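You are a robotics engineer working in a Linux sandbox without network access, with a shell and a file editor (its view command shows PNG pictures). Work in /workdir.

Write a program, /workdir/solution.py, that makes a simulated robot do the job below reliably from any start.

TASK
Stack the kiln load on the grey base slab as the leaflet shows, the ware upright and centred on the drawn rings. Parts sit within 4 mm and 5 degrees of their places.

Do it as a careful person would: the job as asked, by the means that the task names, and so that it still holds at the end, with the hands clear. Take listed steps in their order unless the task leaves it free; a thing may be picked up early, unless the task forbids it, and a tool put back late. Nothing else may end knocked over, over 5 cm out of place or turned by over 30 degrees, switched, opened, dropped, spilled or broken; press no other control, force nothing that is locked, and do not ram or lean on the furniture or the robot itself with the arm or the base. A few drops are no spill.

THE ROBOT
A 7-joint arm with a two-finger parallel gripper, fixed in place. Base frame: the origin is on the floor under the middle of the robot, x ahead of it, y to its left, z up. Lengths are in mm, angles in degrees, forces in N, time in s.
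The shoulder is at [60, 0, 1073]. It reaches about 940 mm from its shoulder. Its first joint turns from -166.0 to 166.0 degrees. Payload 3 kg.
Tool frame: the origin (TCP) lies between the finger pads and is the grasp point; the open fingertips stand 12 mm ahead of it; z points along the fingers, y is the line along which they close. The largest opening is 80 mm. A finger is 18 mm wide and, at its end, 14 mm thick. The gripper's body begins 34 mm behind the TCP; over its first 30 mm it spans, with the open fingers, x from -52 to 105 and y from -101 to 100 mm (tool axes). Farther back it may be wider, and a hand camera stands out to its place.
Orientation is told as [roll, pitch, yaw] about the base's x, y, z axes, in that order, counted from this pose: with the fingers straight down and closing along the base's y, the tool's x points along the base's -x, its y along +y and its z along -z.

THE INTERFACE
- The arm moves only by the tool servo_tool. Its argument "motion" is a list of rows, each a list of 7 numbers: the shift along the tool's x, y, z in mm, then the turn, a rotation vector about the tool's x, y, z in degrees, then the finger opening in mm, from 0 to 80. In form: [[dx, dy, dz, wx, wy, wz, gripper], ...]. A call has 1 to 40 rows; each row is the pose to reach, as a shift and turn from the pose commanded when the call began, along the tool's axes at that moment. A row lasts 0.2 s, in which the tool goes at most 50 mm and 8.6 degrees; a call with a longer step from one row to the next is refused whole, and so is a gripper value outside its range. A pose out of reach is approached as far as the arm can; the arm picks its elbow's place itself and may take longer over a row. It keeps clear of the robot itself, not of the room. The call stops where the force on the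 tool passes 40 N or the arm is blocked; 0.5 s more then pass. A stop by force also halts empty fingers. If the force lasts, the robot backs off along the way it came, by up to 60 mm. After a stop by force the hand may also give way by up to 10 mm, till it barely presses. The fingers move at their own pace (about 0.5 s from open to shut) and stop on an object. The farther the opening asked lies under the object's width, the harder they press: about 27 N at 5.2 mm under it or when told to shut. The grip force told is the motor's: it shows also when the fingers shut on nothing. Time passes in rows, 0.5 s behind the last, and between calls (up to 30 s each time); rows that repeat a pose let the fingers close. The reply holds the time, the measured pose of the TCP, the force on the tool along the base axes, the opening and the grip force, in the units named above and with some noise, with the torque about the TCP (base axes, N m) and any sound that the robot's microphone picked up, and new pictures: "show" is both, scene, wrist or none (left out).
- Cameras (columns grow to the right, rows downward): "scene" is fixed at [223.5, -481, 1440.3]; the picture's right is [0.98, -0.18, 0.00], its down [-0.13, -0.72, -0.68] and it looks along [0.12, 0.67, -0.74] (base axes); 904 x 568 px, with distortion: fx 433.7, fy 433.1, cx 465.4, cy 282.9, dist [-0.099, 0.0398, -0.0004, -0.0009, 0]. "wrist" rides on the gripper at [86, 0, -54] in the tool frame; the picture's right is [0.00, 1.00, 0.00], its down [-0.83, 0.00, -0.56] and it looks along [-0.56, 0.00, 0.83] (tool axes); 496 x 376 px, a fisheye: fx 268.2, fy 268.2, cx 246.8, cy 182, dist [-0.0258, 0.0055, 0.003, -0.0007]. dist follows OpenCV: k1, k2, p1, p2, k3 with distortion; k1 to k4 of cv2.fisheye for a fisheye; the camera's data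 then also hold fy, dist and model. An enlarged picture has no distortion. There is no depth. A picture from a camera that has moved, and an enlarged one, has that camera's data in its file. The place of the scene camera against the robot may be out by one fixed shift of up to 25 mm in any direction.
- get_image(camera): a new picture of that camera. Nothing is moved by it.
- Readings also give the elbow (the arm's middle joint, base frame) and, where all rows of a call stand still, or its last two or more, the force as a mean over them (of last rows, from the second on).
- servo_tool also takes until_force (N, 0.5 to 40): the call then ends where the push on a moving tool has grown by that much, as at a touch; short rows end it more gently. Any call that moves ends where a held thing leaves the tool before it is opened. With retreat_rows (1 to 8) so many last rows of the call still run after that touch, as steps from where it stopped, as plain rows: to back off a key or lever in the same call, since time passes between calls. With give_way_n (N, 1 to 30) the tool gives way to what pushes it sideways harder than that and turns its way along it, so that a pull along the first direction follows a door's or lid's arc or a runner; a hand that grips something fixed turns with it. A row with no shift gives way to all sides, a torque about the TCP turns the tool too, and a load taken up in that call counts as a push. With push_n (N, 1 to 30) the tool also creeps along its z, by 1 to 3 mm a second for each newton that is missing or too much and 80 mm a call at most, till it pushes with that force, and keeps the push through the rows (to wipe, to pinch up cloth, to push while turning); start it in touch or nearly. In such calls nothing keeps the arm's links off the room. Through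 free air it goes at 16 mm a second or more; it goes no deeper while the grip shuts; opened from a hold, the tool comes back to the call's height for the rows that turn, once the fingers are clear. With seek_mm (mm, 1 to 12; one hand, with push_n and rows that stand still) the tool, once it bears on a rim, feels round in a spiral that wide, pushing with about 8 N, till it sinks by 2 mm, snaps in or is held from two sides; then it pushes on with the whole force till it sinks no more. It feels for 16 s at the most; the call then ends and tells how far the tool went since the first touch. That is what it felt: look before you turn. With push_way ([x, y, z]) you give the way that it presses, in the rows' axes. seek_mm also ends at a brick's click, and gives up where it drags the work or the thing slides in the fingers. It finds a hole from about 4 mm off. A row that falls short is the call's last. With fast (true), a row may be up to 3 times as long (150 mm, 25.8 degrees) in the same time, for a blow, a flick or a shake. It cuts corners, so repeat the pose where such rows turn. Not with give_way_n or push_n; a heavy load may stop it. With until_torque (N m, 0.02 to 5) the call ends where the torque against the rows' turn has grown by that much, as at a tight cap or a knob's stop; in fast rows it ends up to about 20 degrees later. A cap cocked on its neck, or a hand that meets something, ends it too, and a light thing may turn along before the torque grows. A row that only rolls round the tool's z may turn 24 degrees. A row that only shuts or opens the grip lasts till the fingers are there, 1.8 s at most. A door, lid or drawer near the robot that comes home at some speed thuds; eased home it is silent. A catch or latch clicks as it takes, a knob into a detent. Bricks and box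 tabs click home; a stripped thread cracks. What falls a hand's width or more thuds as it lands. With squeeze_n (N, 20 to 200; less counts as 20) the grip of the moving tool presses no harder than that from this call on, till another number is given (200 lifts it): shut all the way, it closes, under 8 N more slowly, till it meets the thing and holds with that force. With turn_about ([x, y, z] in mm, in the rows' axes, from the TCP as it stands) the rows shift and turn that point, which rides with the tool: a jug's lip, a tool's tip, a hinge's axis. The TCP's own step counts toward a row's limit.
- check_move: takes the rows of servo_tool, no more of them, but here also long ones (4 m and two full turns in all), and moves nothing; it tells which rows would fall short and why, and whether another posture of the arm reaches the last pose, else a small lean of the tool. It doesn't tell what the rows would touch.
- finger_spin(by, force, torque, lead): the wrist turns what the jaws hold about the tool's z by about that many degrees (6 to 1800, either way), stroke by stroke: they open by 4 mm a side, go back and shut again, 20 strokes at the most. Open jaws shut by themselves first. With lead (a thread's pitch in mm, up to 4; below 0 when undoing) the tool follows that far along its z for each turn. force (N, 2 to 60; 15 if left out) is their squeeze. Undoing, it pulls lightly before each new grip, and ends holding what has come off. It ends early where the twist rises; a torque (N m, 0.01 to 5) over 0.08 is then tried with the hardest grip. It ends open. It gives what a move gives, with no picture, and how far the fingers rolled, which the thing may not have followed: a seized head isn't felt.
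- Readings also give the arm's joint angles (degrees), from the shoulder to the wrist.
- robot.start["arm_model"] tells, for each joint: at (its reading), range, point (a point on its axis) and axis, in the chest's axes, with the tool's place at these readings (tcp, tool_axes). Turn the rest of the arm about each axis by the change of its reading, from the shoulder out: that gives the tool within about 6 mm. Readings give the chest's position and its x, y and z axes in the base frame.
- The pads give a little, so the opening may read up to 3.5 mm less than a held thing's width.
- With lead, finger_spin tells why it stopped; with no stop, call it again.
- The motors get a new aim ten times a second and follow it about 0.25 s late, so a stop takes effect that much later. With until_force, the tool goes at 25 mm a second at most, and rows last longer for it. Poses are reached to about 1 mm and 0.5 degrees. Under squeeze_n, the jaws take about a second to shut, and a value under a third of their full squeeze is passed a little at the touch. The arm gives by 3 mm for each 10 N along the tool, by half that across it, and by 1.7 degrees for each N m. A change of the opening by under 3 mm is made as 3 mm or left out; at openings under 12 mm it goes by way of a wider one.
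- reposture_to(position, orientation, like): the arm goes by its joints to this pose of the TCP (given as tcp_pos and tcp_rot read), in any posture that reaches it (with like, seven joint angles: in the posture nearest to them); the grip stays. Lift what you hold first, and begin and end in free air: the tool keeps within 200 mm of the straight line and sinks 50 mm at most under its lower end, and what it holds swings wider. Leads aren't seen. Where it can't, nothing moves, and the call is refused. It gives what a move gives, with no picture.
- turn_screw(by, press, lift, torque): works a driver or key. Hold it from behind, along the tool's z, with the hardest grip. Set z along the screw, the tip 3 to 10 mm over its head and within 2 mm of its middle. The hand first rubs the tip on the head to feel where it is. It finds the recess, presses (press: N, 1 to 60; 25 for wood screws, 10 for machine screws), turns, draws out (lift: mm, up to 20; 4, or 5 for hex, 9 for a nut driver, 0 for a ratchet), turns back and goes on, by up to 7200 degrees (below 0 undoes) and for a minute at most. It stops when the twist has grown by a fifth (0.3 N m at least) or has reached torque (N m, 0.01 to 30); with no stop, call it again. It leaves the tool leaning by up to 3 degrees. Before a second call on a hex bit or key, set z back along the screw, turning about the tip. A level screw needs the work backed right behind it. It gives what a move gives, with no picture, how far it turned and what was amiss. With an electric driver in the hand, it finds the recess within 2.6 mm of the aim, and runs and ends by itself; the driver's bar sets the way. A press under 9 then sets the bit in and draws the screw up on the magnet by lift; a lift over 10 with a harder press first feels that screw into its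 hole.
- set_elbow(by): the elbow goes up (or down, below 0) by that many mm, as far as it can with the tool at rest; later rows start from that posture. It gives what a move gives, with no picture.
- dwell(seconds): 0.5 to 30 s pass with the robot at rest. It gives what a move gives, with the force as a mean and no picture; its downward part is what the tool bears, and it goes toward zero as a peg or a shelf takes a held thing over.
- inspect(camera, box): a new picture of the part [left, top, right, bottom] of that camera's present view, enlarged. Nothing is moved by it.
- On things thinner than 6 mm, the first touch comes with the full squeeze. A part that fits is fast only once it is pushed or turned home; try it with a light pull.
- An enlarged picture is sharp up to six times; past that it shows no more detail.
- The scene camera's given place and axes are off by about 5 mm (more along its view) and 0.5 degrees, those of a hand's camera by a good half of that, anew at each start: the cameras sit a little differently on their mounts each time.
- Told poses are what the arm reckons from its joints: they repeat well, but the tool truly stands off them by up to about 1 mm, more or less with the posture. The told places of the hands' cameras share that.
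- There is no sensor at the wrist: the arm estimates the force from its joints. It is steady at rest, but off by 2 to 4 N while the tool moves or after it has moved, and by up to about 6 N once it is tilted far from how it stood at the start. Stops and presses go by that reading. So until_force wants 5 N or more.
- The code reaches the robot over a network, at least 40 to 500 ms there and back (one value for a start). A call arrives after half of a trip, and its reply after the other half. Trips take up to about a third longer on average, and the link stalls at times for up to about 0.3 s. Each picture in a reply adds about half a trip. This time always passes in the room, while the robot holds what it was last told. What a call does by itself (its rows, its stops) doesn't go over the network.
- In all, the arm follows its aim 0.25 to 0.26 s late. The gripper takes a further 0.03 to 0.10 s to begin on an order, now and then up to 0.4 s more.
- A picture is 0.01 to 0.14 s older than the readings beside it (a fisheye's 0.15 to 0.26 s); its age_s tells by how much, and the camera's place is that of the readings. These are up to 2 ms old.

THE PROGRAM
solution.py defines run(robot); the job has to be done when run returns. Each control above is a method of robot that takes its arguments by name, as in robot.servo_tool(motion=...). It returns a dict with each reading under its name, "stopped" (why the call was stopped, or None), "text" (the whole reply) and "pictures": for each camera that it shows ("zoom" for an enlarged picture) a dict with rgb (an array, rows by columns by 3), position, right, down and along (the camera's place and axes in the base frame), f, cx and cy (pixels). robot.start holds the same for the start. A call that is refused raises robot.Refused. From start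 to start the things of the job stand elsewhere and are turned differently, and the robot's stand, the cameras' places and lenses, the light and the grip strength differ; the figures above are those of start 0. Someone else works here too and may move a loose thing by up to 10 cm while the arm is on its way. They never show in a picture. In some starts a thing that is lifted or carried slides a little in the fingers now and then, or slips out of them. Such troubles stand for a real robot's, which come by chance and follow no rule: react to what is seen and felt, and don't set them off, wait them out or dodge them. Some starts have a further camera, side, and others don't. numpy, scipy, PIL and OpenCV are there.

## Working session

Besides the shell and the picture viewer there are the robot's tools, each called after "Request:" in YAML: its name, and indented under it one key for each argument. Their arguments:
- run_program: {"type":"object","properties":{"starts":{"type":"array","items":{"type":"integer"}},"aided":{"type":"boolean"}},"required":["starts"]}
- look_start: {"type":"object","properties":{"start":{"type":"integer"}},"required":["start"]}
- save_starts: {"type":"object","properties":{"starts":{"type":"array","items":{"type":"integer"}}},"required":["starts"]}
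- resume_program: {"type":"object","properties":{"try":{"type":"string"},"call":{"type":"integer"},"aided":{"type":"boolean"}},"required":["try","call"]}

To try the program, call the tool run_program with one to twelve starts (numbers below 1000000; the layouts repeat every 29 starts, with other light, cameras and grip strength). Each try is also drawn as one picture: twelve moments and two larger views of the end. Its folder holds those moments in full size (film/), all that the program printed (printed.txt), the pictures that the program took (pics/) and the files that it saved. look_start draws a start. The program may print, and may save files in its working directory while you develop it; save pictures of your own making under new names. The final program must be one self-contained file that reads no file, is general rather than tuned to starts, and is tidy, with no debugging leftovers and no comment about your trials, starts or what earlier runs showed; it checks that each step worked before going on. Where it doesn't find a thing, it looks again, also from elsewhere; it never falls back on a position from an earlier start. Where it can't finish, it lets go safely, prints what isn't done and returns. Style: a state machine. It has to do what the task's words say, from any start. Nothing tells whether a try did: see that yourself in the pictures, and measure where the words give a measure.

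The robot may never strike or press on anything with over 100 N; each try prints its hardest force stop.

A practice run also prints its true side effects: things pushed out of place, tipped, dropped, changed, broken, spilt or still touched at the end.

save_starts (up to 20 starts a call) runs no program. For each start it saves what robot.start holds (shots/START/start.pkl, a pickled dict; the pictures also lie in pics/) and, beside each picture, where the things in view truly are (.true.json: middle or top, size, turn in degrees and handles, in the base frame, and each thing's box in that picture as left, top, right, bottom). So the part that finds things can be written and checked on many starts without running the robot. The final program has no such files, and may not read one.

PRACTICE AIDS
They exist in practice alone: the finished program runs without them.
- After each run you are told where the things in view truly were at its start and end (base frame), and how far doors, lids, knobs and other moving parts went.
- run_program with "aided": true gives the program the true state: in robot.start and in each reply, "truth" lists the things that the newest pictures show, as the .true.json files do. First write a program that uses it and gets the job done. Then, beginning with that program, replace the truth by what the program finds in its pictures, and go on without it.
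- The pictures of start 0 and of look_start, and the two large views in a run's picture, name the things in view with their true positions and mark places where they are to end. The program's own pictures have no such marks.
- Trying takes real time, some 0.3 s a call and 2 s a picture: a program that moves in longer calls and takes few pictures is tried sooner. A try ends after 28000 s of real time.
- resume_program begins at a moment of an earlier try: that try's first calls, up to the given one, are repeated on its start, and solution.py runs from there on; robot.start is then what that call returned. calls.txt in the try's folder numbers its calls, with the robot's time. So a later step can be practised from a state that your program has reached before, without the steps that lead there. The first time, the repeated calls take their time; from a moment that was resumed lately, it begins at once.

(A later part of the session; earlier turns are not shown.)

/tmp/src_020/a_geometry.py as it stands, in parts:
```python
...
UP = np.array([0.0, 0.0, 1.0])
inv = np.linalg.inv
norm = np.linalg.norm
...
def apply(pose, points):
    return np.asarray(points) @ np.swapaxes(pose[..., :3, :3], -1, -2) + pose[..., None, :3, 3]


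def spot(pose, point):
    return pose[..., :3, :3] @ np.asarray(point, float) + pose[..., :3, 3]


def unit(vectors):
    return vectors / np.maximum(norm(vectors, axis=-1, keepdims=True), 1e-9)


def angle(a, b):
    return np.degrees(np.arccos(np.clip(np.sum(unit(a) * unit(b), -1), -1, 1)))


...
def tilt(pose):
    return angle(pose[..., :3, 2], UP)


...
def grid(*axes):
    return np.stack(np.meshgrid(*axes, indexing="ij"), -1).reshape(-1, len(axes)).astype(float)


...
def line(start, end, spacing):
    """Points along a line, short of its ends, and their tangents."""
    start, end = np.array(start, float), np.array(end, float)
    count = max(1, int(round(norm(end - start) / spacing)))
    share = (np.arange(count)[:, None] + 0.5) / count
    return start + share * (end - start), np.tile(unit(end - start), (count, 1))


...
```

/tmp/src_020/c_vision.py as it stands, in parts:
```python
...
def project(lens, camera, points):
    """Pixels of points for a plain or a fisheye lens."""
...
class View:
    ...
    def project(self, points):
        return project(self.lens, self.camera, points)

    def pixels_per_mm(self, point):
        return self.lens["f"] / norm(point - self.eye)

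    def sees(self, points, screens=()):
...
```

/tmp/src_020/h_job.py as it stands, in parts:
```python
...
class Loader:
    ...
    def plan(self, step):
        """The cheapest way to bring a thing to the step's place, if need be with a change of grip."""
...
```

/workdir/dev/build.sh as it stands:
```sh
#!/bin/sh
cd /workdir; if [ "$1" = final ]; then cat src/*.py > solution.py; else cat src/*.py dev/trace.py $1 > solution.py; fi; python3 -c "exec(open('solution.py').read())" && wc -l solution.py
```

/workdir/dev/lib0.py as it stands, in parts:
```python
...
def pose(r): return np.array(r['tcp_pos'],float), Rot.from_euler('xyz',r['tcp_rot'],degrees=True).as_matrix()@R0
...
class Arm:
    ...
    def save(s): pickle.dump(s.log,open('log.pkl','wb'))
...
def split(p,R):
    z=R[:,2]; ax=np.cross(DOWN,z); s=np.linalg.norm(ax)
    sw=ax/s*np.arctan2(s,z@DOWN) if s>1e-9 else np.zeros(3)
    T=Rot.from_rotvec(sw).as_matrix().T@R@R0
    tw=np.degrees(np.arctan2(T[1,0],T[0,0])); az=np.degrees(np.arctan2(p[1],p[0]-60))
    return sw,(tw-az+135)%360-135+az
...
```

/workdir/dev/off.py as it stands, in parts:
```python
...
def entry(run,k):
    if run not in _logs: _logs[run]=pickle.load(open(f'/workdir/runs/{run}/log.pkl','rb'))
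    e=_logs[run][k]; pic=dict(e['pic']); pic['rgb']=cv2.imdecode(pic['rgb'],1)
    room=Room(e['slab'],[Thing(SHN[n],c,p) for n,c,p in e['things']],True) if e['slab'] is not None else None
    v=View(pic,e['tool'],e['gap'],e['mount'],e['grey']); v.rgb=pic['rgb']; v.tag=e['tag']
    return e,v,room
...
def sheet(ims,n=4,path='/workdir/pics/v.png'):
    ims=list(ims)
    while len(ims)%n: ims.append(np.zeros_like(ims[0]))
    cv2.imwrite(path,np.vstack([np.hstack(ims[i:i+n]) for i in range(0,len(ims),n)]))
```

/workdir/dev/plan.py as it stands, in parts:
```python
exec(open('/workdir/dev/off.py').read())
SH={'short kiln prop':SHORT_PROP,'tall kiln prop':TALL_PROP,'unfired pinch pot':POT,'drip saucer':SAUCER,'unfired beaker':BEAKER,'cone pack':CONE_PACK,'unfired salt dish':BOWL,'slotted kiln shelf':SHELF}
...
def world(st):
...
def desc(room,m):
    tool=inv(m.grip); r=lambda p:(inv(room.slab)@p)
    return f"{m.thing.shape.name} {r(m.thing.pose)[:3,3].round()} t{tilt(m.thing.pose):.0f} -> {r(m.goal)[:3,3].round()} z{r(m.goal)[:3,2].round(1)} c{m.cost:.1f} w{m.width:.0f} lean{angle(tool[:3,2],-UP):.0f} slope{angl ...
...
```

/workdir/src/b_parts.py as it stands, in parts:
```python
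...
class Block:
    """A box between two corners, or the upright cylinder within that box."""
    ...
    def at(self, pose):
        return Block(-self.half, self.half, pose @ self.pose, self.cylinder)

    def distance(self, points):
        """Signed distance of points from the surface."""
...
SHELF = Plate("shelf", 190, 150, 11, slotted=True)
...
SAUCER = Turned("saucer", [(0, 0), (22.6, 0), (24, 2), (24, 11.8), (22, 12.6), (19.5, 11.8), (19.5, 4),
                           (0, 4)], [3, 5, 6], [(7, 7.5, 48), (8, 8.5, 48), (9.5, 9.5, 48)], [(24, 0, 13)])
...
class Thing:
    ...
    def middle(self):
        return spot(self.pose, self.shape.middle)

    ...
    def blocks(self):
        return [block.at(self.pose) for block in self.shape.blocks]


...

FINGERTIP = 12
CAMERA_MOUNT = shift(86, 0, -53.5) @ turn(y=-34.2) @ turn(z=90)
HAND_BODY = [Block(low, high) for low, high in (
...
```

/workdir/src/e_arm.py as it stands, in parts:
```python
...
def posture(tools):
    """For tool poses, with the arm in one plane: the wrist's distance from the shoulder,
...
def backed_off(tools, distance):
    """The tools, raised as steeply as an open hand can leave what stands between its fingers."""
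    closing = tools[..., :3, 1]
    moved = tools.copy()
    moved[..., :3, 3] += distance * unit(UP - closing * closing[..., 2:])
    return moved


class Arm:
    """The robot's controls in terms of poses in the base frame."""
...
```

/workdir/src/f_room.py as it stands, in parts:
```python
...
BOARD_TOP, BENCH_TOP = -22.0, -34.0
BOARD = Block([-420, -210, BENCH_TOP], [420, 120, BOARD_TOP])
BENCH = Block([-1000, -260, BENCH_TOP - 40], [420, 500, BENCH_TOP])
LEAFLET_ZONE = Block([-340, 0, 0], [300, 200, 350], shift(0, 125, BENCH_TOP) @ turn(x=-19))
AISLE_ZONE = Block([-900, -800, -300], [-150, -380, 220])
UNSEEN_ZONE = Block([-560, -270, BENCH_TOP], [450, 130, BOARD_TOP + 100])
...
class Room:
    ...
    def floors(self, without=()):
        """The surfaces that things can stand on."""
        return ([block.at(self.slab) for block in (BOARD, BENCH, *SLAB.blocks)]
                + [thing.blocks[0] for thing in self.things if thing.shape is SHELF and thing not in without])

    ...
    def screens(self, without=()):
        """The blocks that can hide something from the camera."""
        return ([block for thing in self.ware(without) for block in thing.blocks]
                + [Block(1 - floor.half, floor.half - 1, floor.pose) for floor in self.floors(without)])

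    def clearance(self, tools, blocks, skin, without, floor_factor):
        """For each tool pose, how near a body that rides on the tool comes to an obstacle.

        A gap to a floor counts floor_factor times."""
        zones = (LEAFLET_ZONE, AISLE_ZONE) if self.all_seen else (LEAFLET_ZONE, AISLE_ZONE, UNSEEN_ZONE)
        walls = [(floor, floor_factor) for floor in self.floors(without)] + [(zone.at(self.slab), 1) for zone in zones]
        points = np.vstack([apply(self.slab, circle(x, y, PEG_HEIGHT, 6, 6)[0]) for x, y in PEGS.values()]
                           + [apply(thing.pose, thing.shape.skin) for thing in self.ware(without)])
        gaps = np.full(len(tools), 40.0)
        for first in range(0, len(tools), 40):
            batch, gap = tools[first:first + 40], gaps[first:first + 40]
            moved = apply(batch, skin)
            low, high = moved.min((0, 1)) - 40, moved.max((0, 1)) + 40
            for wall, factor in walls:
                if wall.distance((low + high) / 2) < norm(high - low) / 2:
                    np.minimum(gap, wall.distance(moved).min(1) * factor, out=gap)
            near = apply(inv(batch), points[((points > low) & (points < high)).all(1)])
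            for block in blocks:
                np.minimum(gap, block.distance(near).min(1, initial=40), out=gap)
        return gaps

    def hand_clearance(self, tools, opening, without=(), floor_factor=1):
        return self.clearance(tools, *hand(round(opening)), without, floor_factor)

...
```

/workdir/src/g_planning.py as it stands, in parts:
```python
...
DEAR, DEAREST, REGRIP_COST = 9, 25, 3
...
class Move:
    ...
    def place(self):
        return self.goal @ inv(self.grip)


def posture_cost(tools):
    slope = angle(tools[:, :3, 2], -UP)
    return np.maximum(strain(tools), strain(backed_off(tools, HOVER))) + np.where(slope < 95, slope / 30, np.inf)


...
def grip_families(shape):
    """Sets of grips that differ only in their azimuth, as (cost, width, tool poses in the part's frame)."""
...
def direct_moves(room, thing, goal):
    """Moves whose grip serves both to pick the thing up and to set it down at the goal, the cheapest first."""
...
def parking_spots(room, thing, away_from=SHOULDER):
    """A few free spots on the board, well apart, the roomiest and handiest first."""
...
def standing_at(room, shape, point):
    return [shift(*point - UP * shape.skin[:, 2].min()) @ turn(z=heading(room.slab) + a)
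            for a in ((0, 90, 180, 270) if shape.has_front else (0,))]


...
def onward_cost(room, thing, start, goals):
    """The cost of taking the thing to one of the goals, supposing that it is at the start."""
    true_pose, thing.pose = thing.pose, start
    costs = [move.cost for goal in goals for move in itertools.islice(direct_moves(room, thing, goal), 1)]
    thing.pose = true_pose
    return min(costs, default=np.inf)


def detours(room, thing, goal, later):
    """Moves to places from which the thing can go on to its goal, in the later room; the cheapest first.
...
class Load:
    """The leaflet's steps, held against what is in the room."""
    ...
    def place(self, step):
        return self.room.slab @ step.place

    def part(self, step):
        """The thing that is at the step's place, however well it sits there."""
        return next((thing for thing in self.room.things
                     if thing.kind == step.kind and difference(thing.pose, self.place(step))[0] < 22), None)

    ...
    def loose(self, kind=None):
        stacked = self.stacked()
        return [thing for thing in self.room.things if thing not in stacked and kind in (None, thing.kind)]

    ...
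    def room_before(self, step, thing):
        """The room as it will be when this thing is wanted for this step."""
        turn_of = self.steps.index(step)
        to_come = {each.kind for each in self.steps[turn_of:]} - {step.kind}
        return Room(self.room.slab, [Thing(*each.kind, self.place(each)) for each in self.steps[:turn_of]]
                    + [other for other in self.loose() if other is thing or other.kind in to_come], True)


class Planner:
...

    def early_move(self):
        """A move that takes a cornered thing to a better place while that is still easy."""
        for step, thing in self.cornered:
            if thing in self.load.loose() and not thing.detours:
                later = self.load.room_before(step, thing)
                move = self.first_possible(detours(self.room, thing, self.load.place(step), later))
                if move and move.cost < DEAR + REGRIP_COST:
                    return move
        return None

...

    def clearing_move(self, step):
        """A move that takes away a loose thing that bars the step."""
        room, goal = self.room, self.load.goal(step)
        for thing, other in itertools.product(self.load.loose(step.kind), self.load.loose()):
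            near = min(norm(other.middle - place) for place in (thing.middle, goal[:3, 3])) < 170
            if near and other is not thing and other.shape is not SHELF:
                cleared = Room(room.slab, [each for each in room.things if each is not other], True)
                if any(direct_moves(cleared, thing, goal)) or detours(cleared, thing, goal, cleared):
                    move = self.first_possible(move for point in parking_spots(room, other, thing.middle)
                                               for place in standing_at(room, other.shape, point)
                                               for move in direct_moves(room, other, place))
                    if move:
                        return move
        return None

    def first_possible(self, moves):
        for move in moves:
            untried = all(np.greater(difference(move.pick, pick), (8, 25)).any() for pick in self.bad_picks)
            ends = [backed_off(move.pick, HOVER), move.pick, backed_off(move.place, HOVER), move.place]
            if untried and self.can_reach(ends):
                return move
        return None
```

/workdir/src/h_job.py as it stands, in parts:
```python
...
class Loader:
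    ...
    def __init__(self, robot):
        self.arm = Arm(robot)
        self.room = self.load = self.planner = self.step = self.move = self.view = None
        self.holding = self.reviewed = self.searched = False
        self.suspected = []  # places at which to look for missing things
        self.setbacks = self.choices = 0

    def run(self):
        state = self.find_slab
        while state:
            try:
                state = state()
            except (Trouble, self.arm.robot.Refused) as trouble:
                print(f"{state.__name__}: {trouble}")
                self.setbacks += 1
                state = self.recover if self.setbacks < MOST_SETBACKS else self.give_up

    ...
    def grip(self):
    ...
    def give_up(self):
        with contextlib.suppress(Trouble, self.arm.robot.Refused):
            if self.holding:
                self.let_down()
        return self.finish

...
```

```bash
cd /workdir; cat > /tmp/g6.py <<'EOF'
exec(open('/workdir/dev/plan.py').read().split("if __name__")[0])
room=world(6)
for t in room.things: print(t.shape.name,t.colour,(inv(room.slab)@t.pose)[:3,3].round(),tilt(t.pose).round())
load=Load(room); load.steps=load.steps[:-1]
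for th in room.things:
  if th.shape is SAUCER:
    step=[s for s in load.steps if s.shape is SAUCER][-1]
    later=load.room_before(step,th)
    print('now',onward_cost(room,th,th.pose,[standing_at(room,SAUCER,parking_spots(room,th)[0])[0]]),'later',onward_cost(later,th,th.pose,[load.place(step)]))
    print([desc(room,m) for m in detours(room,th,load.place(step),later)][:3])
    res=[]
    for cost,w,tools in grip_families(SAUCER):
        T=th.pose@tools; pc=posture_cost(T)
        for k in np.where(np.isfinite(pc))[0]:
            res.append((round(min(room.hand_clearance(backed_off(T[k][None],d),61,(th,),4)[0] for d in (0,12,25,45,70)),1),round(cost,1),k,np.round(posture(T[k])).tolist(),angle(T[k][:3,2],-UP).round()))
    for r in sorted(res,key=lambda r:-r[0])[:6]: print(r)
EOF
OMP_NUM_THREADS=1 python3 /tmp/g6.py
```

```text
short prop buff [-434. -163.  -22.] 90.0
short prop buff [ -40. -132.  -22.] 0.0
short prop buff [-121. -119.  -22.] 0.0
shelf grey [-315.   30.    5.] 0.0
tall prop buff [ 366. -155.  -22.] 0.0
tall prop buff [144. -74. -22.] 0.0
tall prop buff [ 277. -109.  -22.] 0.0
shelf grey [315.  30.   5.] 0.0
pot blue [-288.  -92.  -22.] 0.0
pot green [-285. -175.  -22.] 0.0
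pot yellow [-214. -179.  -22.] 0.0
saucer terracotta [-194.   66.  -22.] 0.0
beaker green [ 145. -172.  -22.] 0.0
saucer terracotta [ -24. -212.  -23.] 30.0
beaker blue [150. 101. -22.] 0.0
cone pack clay [138. -14. -22.] 0.0
now inf later inf
[]
(np.float64(-10.8), np.float64(2.3), np.int64(15), [707.0, 15.0, 40.0, -44.0], np.float64(22.0))
(np.float64(-11.8), np.float64(1.9), np.int64(15), [708.0, 15.0, 40.0, -44.0], np.float64(22.0))
(np.float64(-15.8), np.float64(2.3), np.int64(16), [715.0, 18.0, 47.0, -55.0], np.float64(22.0))
(np.float64(-16.4), np.float64(0.6), np.int64(31), [699.0, 7.0, 32.0, -200.0], np.float64(22.0))
(np.float64(-16.5), np.float64(1.0), np.int64(31), [698.0, 7.0, 32.0, -200.0], np.float64(22.0))
(np.float64(-16.5), np.float64(1.9), np.int64(13), [698.0, 7.0, 32.0, -20.0], np.float64(22.0))
now 2.672980872633352 later 2.668146281047568
['saucer [ -24. -212.  -23.] t30 -> [  40. -165.  -22.] z[ 0. -0.  1.] c7.3 w48 lean15 slope18/15', 'saucer [ -24. -212.  -23.] t30 -> [  40. -165.  -22.] z[-0. -0.  1.] c7.4 w48 lean8 slope23/8', 'saucer [ -24. -212.  -23.] t30 -> [  40. -165.  -22.] z[0. 0. 1.] c7.4 w48 lean15 slope15/15']
(np.float64(29.4), np.float64(1.0), np.int64(13), [379.0, 23.0, -21.0, -131.0], np.float64(30.0))
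(np.float64(29.4), np.float64(1.0), np.int64(31), [379.0, 23.0, -21.0, 49.0], np.float64(30.0))
(np.float64(29.0), np.float64(1.0), np.int64(12), [379.0, 23.0, -21.0, -121.0], np.float64(30.0))
(np.float64(29.0), np.float64(1.0), np.int64(14), [379.0, 23.0, -21.0, -141.0], np.float64(30.0))
(np.float64(29.0), np.float64(1.0), np.int64(30), [379.0, 23.0, -21.0, 59.0], np.float64(30.0))
(np.float64(29.0), np.float64(1.0), np.int64(32), [379.0, 23.0, -21.0, 39.0], np.float64(30.0))
```

```bash
cd /workdir; cat >> /tmp/g6.py <<'EOF'
print('----')
th=[t for t in room.things if t.shape is SAUCER][0]
for name in ('left short prop','lower shelf','back tall prop','left saucer'):
    step=[s for s in load.steps if s.name==name][0]
    r=load.room_before(step,th); r.things=[t for t in r.things if not (t.shape is SHELF and (inv(room.slab)@t.pose)[0,3]<-200)]
    print(name,[desc(r,m) for m in itertools.islice(direct_moves(r,th,standing_at(r,SAUCER,parking_spots(r,th)[0])[0]),2)])
EOF
OMP_NUM_THREADS=1 python3 /tmp/g6.py | sed -n '/----/,$p'; cat dev/views.py; grep -n "view" runs/020_start14/trace.txt | tail -5; ls runs/020_start14 runs/020_start14/film
```

```text
----
left short prop ['saucer [-194.   66.  -22.] t0 -> [  60. -165.  -22.] z[0. 0. 1.] c4.5 w48 lean22 slope22/22', 'saucer [-194.   66.  -22.] t0 -> [  60. -165.  -22.] z[0. 0. 1.] c5.2 w48 lean22 slope22/22']
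lower shelf ['saucer [-194.   66.  -22.] t0 -> [-180. -165.  -22.] z[0. 0. 1.] c4.3 w48 lean22 slope22/22', 'saucer [-194.   66.  -22.] t0 -> [-180. -165.  -22.] z[-0.  0.  1.] c4.7 w48 lean22 slope22/22']
back tall prop ['saucer [-194.   66.  -22.] t0 -> [ 280. -165.  -22.] z[0. 0. 1.] c5.8 w48 lean15 slope15/15', 'saucer [-194.   66.  -22.] t0 -> [ 280. -165.  -22.] z[-0. -0.  1.] c7.3 w48 lean15 slope15/15']
left saucer ['saucer [-194.   66.  -22.] t0 -> [ 280. -165.  -22.] z[0. 0. 1.] c5.8 w48 lean15 slope15/15', 'saucer [-194.   66.  -22.] t0 -> [ 280. -165.  -22.] z[-0. -0.  1.] c7.3 w48 lean15 slope15/15']
import sys,pickle,cv2,numpy as np
d=sys.argv[1]; L=pickle.load(open(d+'/log.pkl','rb'))
ims=[]
for k in map(int,sys.argv[2:]):
    im=cv2.imdecode(L[k]['pic']['rgb'],1)[...,::-1].copy()
    im=cv2.resize(im,(496,376)) if im.shape[:2]!=(376,496) and im.shape[0]!=im.shape[1] else im
    c=np.zeros((376,496,3),np.uint8); s=min(376/im.shape[0],496/im.shape[1]); im=cv2.resize(im,None,fx=s,fy=s,interpolation=cv2.INTER_AREA); c[:im.shape[0],:im.shape[1]]=im[:376,:496]
    cv2.putText(c,f"{k} {L[k]['tag']}",(5,18),0,0.6,(0,255,255),2); ims.append(c)
while len(ims)%3: ims.append(np.zeros_like(ims[0]))
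cv2.imwrite('/workdir/pics/v.png',np.vstack([np.hstack(ims[i:i+3]) for i in range(0,len(ims),3)]))
571:   view 82
579:   view 83
588:   view 84
594:   view 85
596:   view 86
runs/020_start14:
calls.txt
film
film.png
log.pkl
pics
printed.txt
solution.py
trace.txt

runs/020_start14/film:
00_0s.png
01_26s.png
02_73s.png
03_96s.png
04_121s.png
05_154s.png
06_195s.png
07_247s.png
08_306s.png
09_385s.png
10_475s.png
11_560s.png
```

```bash
cd /workdir; python3 -c "
from PIL import Image
a=Image.open('runs/020_start14/film/11_560s.png'); print(a.size); a.save('pics/v.png')"; ls runs/020_start14/pics | tail -5
```

```text
(640, 400)
407_wrist.png
409_zoom.json
409_zoom.png
411_zoom.json
411_zoom.png
```

View /workdir/runs/020_start14/film.png

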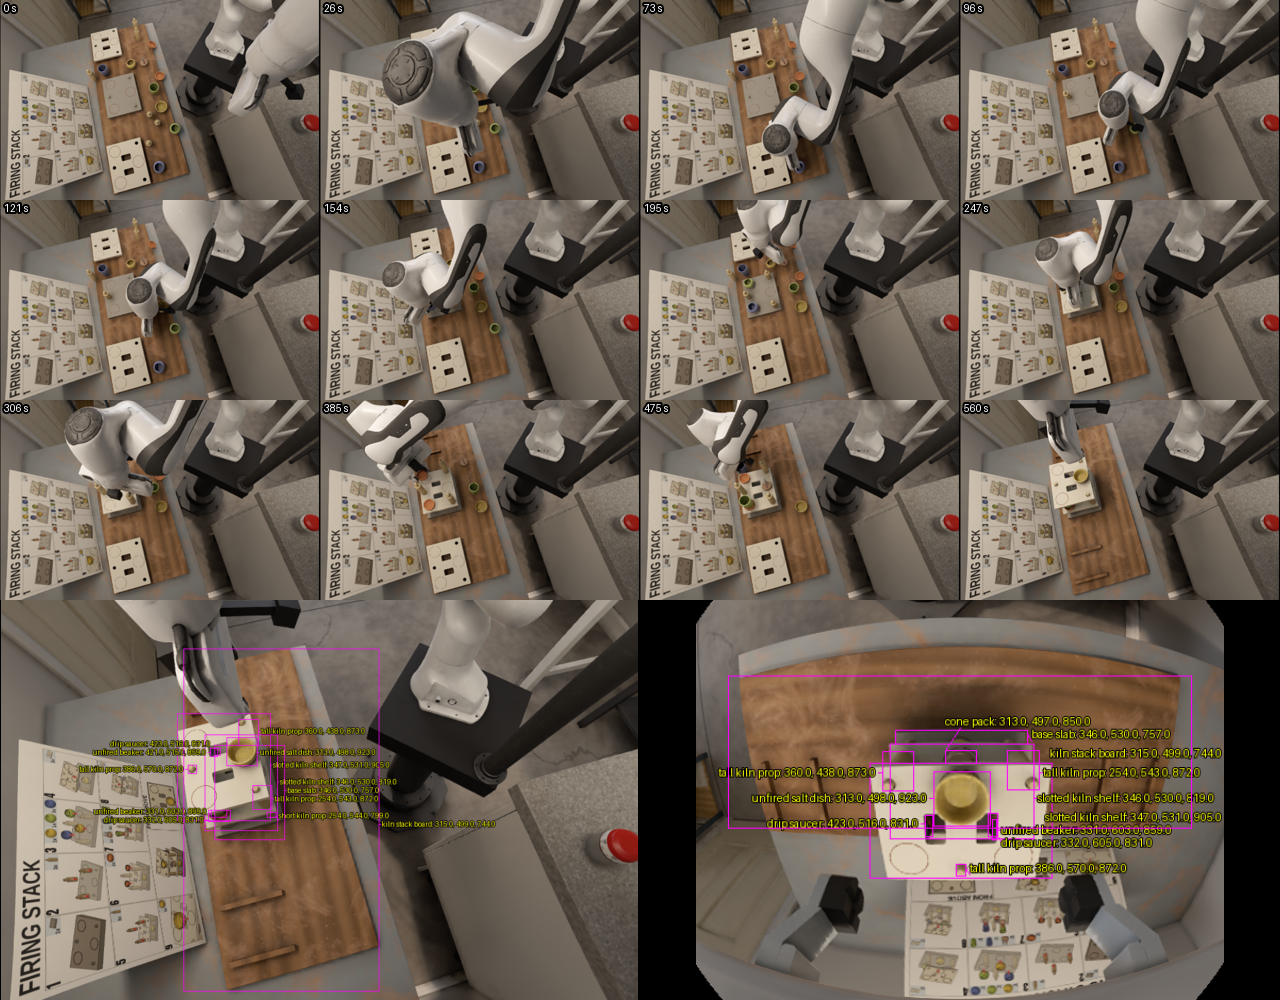

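```bash
cd /workdir; cat > /tmp/b.py <<'EOF'
exec(open('/workdir/dev/off.py').read())
ims=[]
for run in ('020_start14','020_start21'):
    n=len(pickle.load(open(f'/workdir/runs/{run}/log.pkl','rb')))
    best={}
    for k in range(n//2,n):
        e,v,room=entry(run,k)
        for sx in (-1,1):
            p=spot(room.slab,[sx*315,30,-6])
            if any(t.shape is SHELF and norm(t.middle-p)<60 for t in room.things): continue
            pts=p+apply(room.slab,grid([-60,0,60],[-60,0,60],[0]))-room.slab[:3,3]
            s=v.sees(pts,room.screens()).mean()*v.pixels_per_mm(p)*unit(v.eye-p)[2]
            if s>best.get(sx,(0,))[0]: best[sx]=(s,k)
    print(best)
    for sx,(s,k) in best.items():
        e,v,room=entry(run,k)
        X,Y=np.meshgrid(np.arange(sx*315-120,sx*315+120,0.5),np.arange(130,-70,-0.5))
        px=v.project(apply(room.slab,np.stack([X,Y,0*X-6],-1).reshape(-1,3))).reshape(*X.shape,2)
        im=cv2.remap(v.rgb[...,::-1],np.float32(px),None,1); im=np.clip(im*(125/im.mean()),0,255).astype(np.uint8)
        for x in range(-100,101,20): cv2.line(im,((x+120)*2,0),((x+120)*2,15),(0,255,255)); cv2.putText(im,str(x),((x+120)*2-10,28),0,0.35,(0,255,255))
        for y in range(-60,121,20): cv2.line(im,(0,(130-y)*2),(15,(130-y)*2),(0,255,255)); cv2.putText(im,str(y),(18,(130-y)*2),0,0.35,(0,255,255))
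        print(spot(inv(room.slab),v.eye).round())
        ims.append(im)
sheet(ims,2)
EOF
OMP_NUM_THREADS=1 python3 /tmp/b.py
```

```text
{1: (np.float64(0.4587072828130545), 71), -1: (np.float64(0.4275679243054503), 86)}
[ 99.  -8. 162.]
[ 80. -79. 408.]
{1: (np.float64(0.43043355469648653), 71), -1: (np.float64(0.41881244287684155), 90)}
[241.  84. 146.]
[ 72. -77. 404.]
```

View /workdir/pics/v.png

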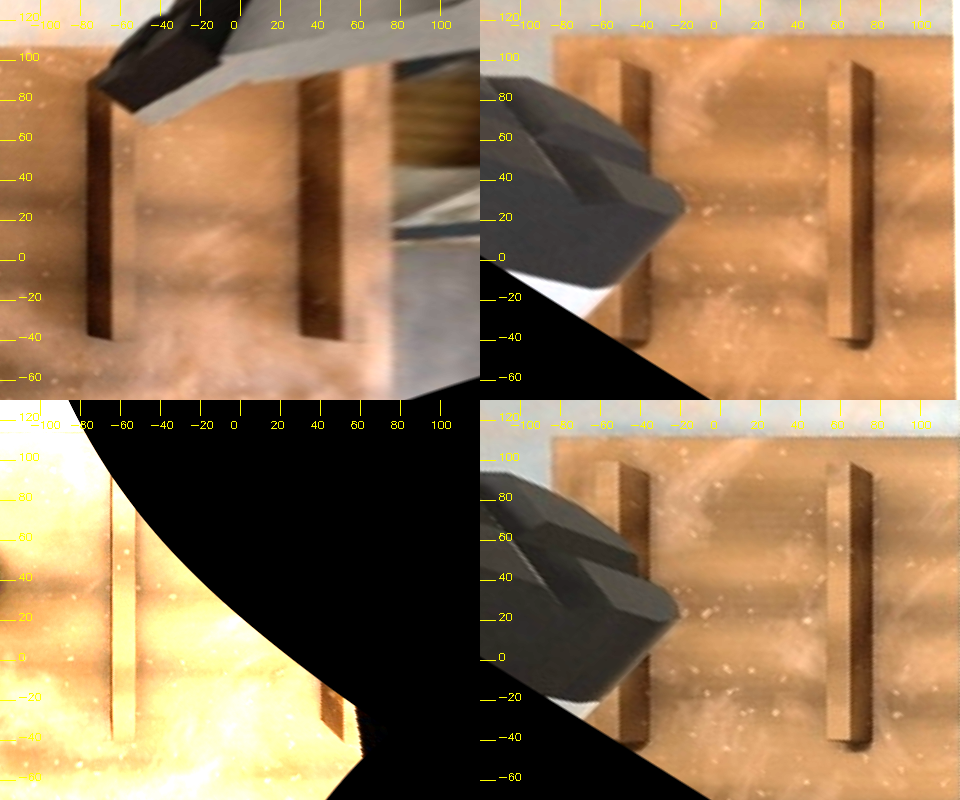

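```bash
cd /workdir; python3 - <<'EOF'
import re
p='src/f_room.py'; s=open(p).read()
s=s.replace('''BENCH = Block([-1000, -260, BENCH_TOP - 40], [420, 500, BENCH_TOP])
''','''BENCH = Block([-1000, -260, BENCH_TOP - 40], [420, 500, BENCH_TOP])
BATTENS = [Block([x - 6, -40, BOARD_TOP], [x + 6, 100, -6]) for x in (-372, -258, 258, 372)]
''')
s=s.replace('''        walls = [(floor, floor_factor) for floor in self.floors(without)] + [(zone.at(self.slab), 1) for zone in zones]
''','''        walls = [(floor, floor_factor) for floor in self.floors(without) + [bar.at(self.slab) for bar in BATTENS]]
        walls += [(zone.at(self.slab), 1) for zone in zones]
''')
open(p,'w').write(s)
p='src/g_planning.py'; s=open(p).read()
a=s.index('    def early_move(self):'); b=s.index('    def clearing_move(self')
s=s[:a]+'''    def still_cornered(self):
        return [(step, thing) for step, thing in self.cornered if thing in self.load.loose() and not thing.detours]

    def early_move(self):
        """A move that takes a cornered thing to a better place while that is still easy."""
        for step, thing in self.still_cornered():
            later = self.load.room_before(step, thing)
            move = self.first_possible(detours(self.room, thing, self.load.place(step), later))
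            if move and move.cost < DEAR + REGRIP_COST:
                return move
        return None

    def step_move(self, step):
        """A move toward the step's place: of the thing that is there, else rather of one that hems in another."""
        goal, things = self.load.goal(step), self.load.loose(step.kind)
        on_stack = [thing for thing in things if norm(thing.middle[:2] - goal[:2, 3]) < 45]
        things = list(filter(None, [self.load.part(step)])) or on_stack or things
        hemming = [thing for thing in things if any(other is not thing and thing.blocks[0].distance(other.middle) < 50
                                                    for _, other in self.still_cornered())]
        return self.cheapest_move(hemming, goal) or self.cheapest_move(things, goal)

    def cheapest_move(self, things, goal):
        """The cheapest way to bring one of the things to the goal, if need be with a change of grip."""
        room = self.room
        moves = [self.first_possible(heapq.merge(*(direct_moves(room, thing, goal) for thing in things),
                                                 key=lambda move: move.cost))]
        if moves[0] is None or moves[0].cost > DEAR:
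            moves += [self.first_possible(detours(room, thing, goal, room)) for thing in things]
        return min(filter(None, moves), key=lambda move: move.cost, default=None)

'''+s[b:]
open(p,'w').write(s)
EOF
(OMP_NUM_THREADS=1 timeout 570 python3 dev/plan.py 6 1 2 3 4 5 7 8 9 10 11 12 13 > /tmp/p1.txt &  OMP_NUM_THREADS=1 timeout 570 python3 dev/plan.py 14 15 17 18 19 20 21 23 24 25 26 27 28 > /tmp/p2.txt; wait); cat /tmp/p1.txt /tmp/p2.txt
```

```text
6 113s * cone pack [138. -14. -22.] t0 -> [  60. -165.  -22.] z[0. 0. 1.] c5.7 w42 lean0 slope0/0 4s
    * short prop [-434. -163.  -22.] t90 -> [ -95. -140.  -10.] z[-0.7 -0.7  0. ] c24.8 w25 lean100 slope13/10 29s
      short prop [ -95. -140.  -10.] t90 -> [ 75. -56.   0.] z[-0. -0.  1.] c13.3 w25 lean53 slope37/53 63s
      shelf [-315.   30.    5.] t0 -> [ 0.  0. 61.] z[-0. -0.  1.] c11.6 w54 lean22 slope22/22 4s
    * saucer [-194.   66.  -22.] t0 -> [-180. -165.  -22.] z[-0.  0.  1.] c10.0 w48 lean15 slope15/15 1s
1 10s * pot [-152.   56.  -22.] t0 -> [   0. -165.  -22.] z[0. 0. 1.] c6.8 w48 lean22 slope22/22 0s
      shelf [-315.   30.    5.] t0 -> [  0.   0. 147.] z[-0. -0.  1.] c12.3 w54 lean30 slope30/30 2s
2 8s * cone pack [ 279. -211.  -23.] t34 -> [ 340. -145.  -22.] z[-0.  0.  1.] c6.6 w42 lean38 slope4/38 3s
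3 8s * cone pack [182. -82. -22.] t0 -> [ 380. -105.  -22.] z[0. 0. 1.] c6.9 w42 lean0 slope0/0 2s
4 8s * cone pack [ 183. -214.  -24.] t28 -> [ 240. -165.  -22.] z[ 0. -0.  1.] c9.6 w42 lean15 slope18/15 2s
5 5s 
7 23s * saucer [168.  84. -22.] t0 -> [ 280. -105.  -22.] z[-0.  0.  1.] c7.5 w48 lean0 slope0/0 1s
8 4s 
9 5s 
10 7s   shelf [-315.   30.    5.] t0 -> [  0.   0. 147.] z[-0. -0.  1.] c10.5 w54 lean22 slope22/22 2s
11 4s 
12 6s * pot [ 160. -212.  -24.] t45 -> [-120. -165.  -22.] z[-0.  0.  1.] c7.1 w48 lean38 slope9/38 0s
13 6s 
14 6s 
15 6s 
17 10s   shelf [-315.   30.    5.] t0 -> [  0.   0. 147.] z[-0. -0.  1.] c9.7 w54 lean22 slope22/22 3s
18 4s 
19 8s * cone pack [148. -27. -22.] t0 -> [ 180. -105.  -22.] z[-0.  0.  1.] c4.5 w42 lean0 slope0/0 2s
20 9s * cone pack [ -13. -130.  -22.] t0 -> [ -20. -145.  -22.] z[ 0. -0.  1.] c8.5 w42 lean0 slope0/0 4s
21 6s 
23 6s 
24 6s 
25 5s 
26 13s * cone pack [ 272. -211.  -23.] t34 -> [ 100. -165.  -22.] z[ 0. -0.  1.] c8.1 w42 lean38 slope7/38 4s
      shelf [-315.   30.    5.] t0 -> [  0.   0. 147.] z[-0. -0.  1.] c10.5 w54 lean22 slope22/22 3s
27 6s 
28 10s   shelf [-315.   30.    5.] t0 -> [  0.   0. 147.] z[-0. -0.  1.] c10.5 w54 lean22 slope22/22 3s
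```

```bash
cd /workdir; python3 - <<'EOF'
p='src/h_job.py'; s=open(p).read()
s=s.replace("            except (Trouble, self.arm.robot.Refused) as trouble:\n","            except self.faults as trouble:\n")
s=s.replace("contextlib.suppress(Trouble, self.arm.robot.Refused)","contextlib.suppress(*self.faults)")
s=s.replace("        self.arm = Arm(robot)\n","        self.arm = Arm(robot)\n        self.faults = Trouble, robot.Refused, ValueError, LookupError, ArithmeticError\n")
open(p,'w').write(s)
p='src/b_parts.py'; s=open(p).read()
s=s.replace("FINGERTIP = 12\n","")
open(p,'w').write(s)
EOF
grep -n FINGERTIP src/*.py dev/trace.py; dev/build.sh; rm -rf /tmp/src_021; cp -r src /tmp/src_021
```

```text
1817 solution.py
```

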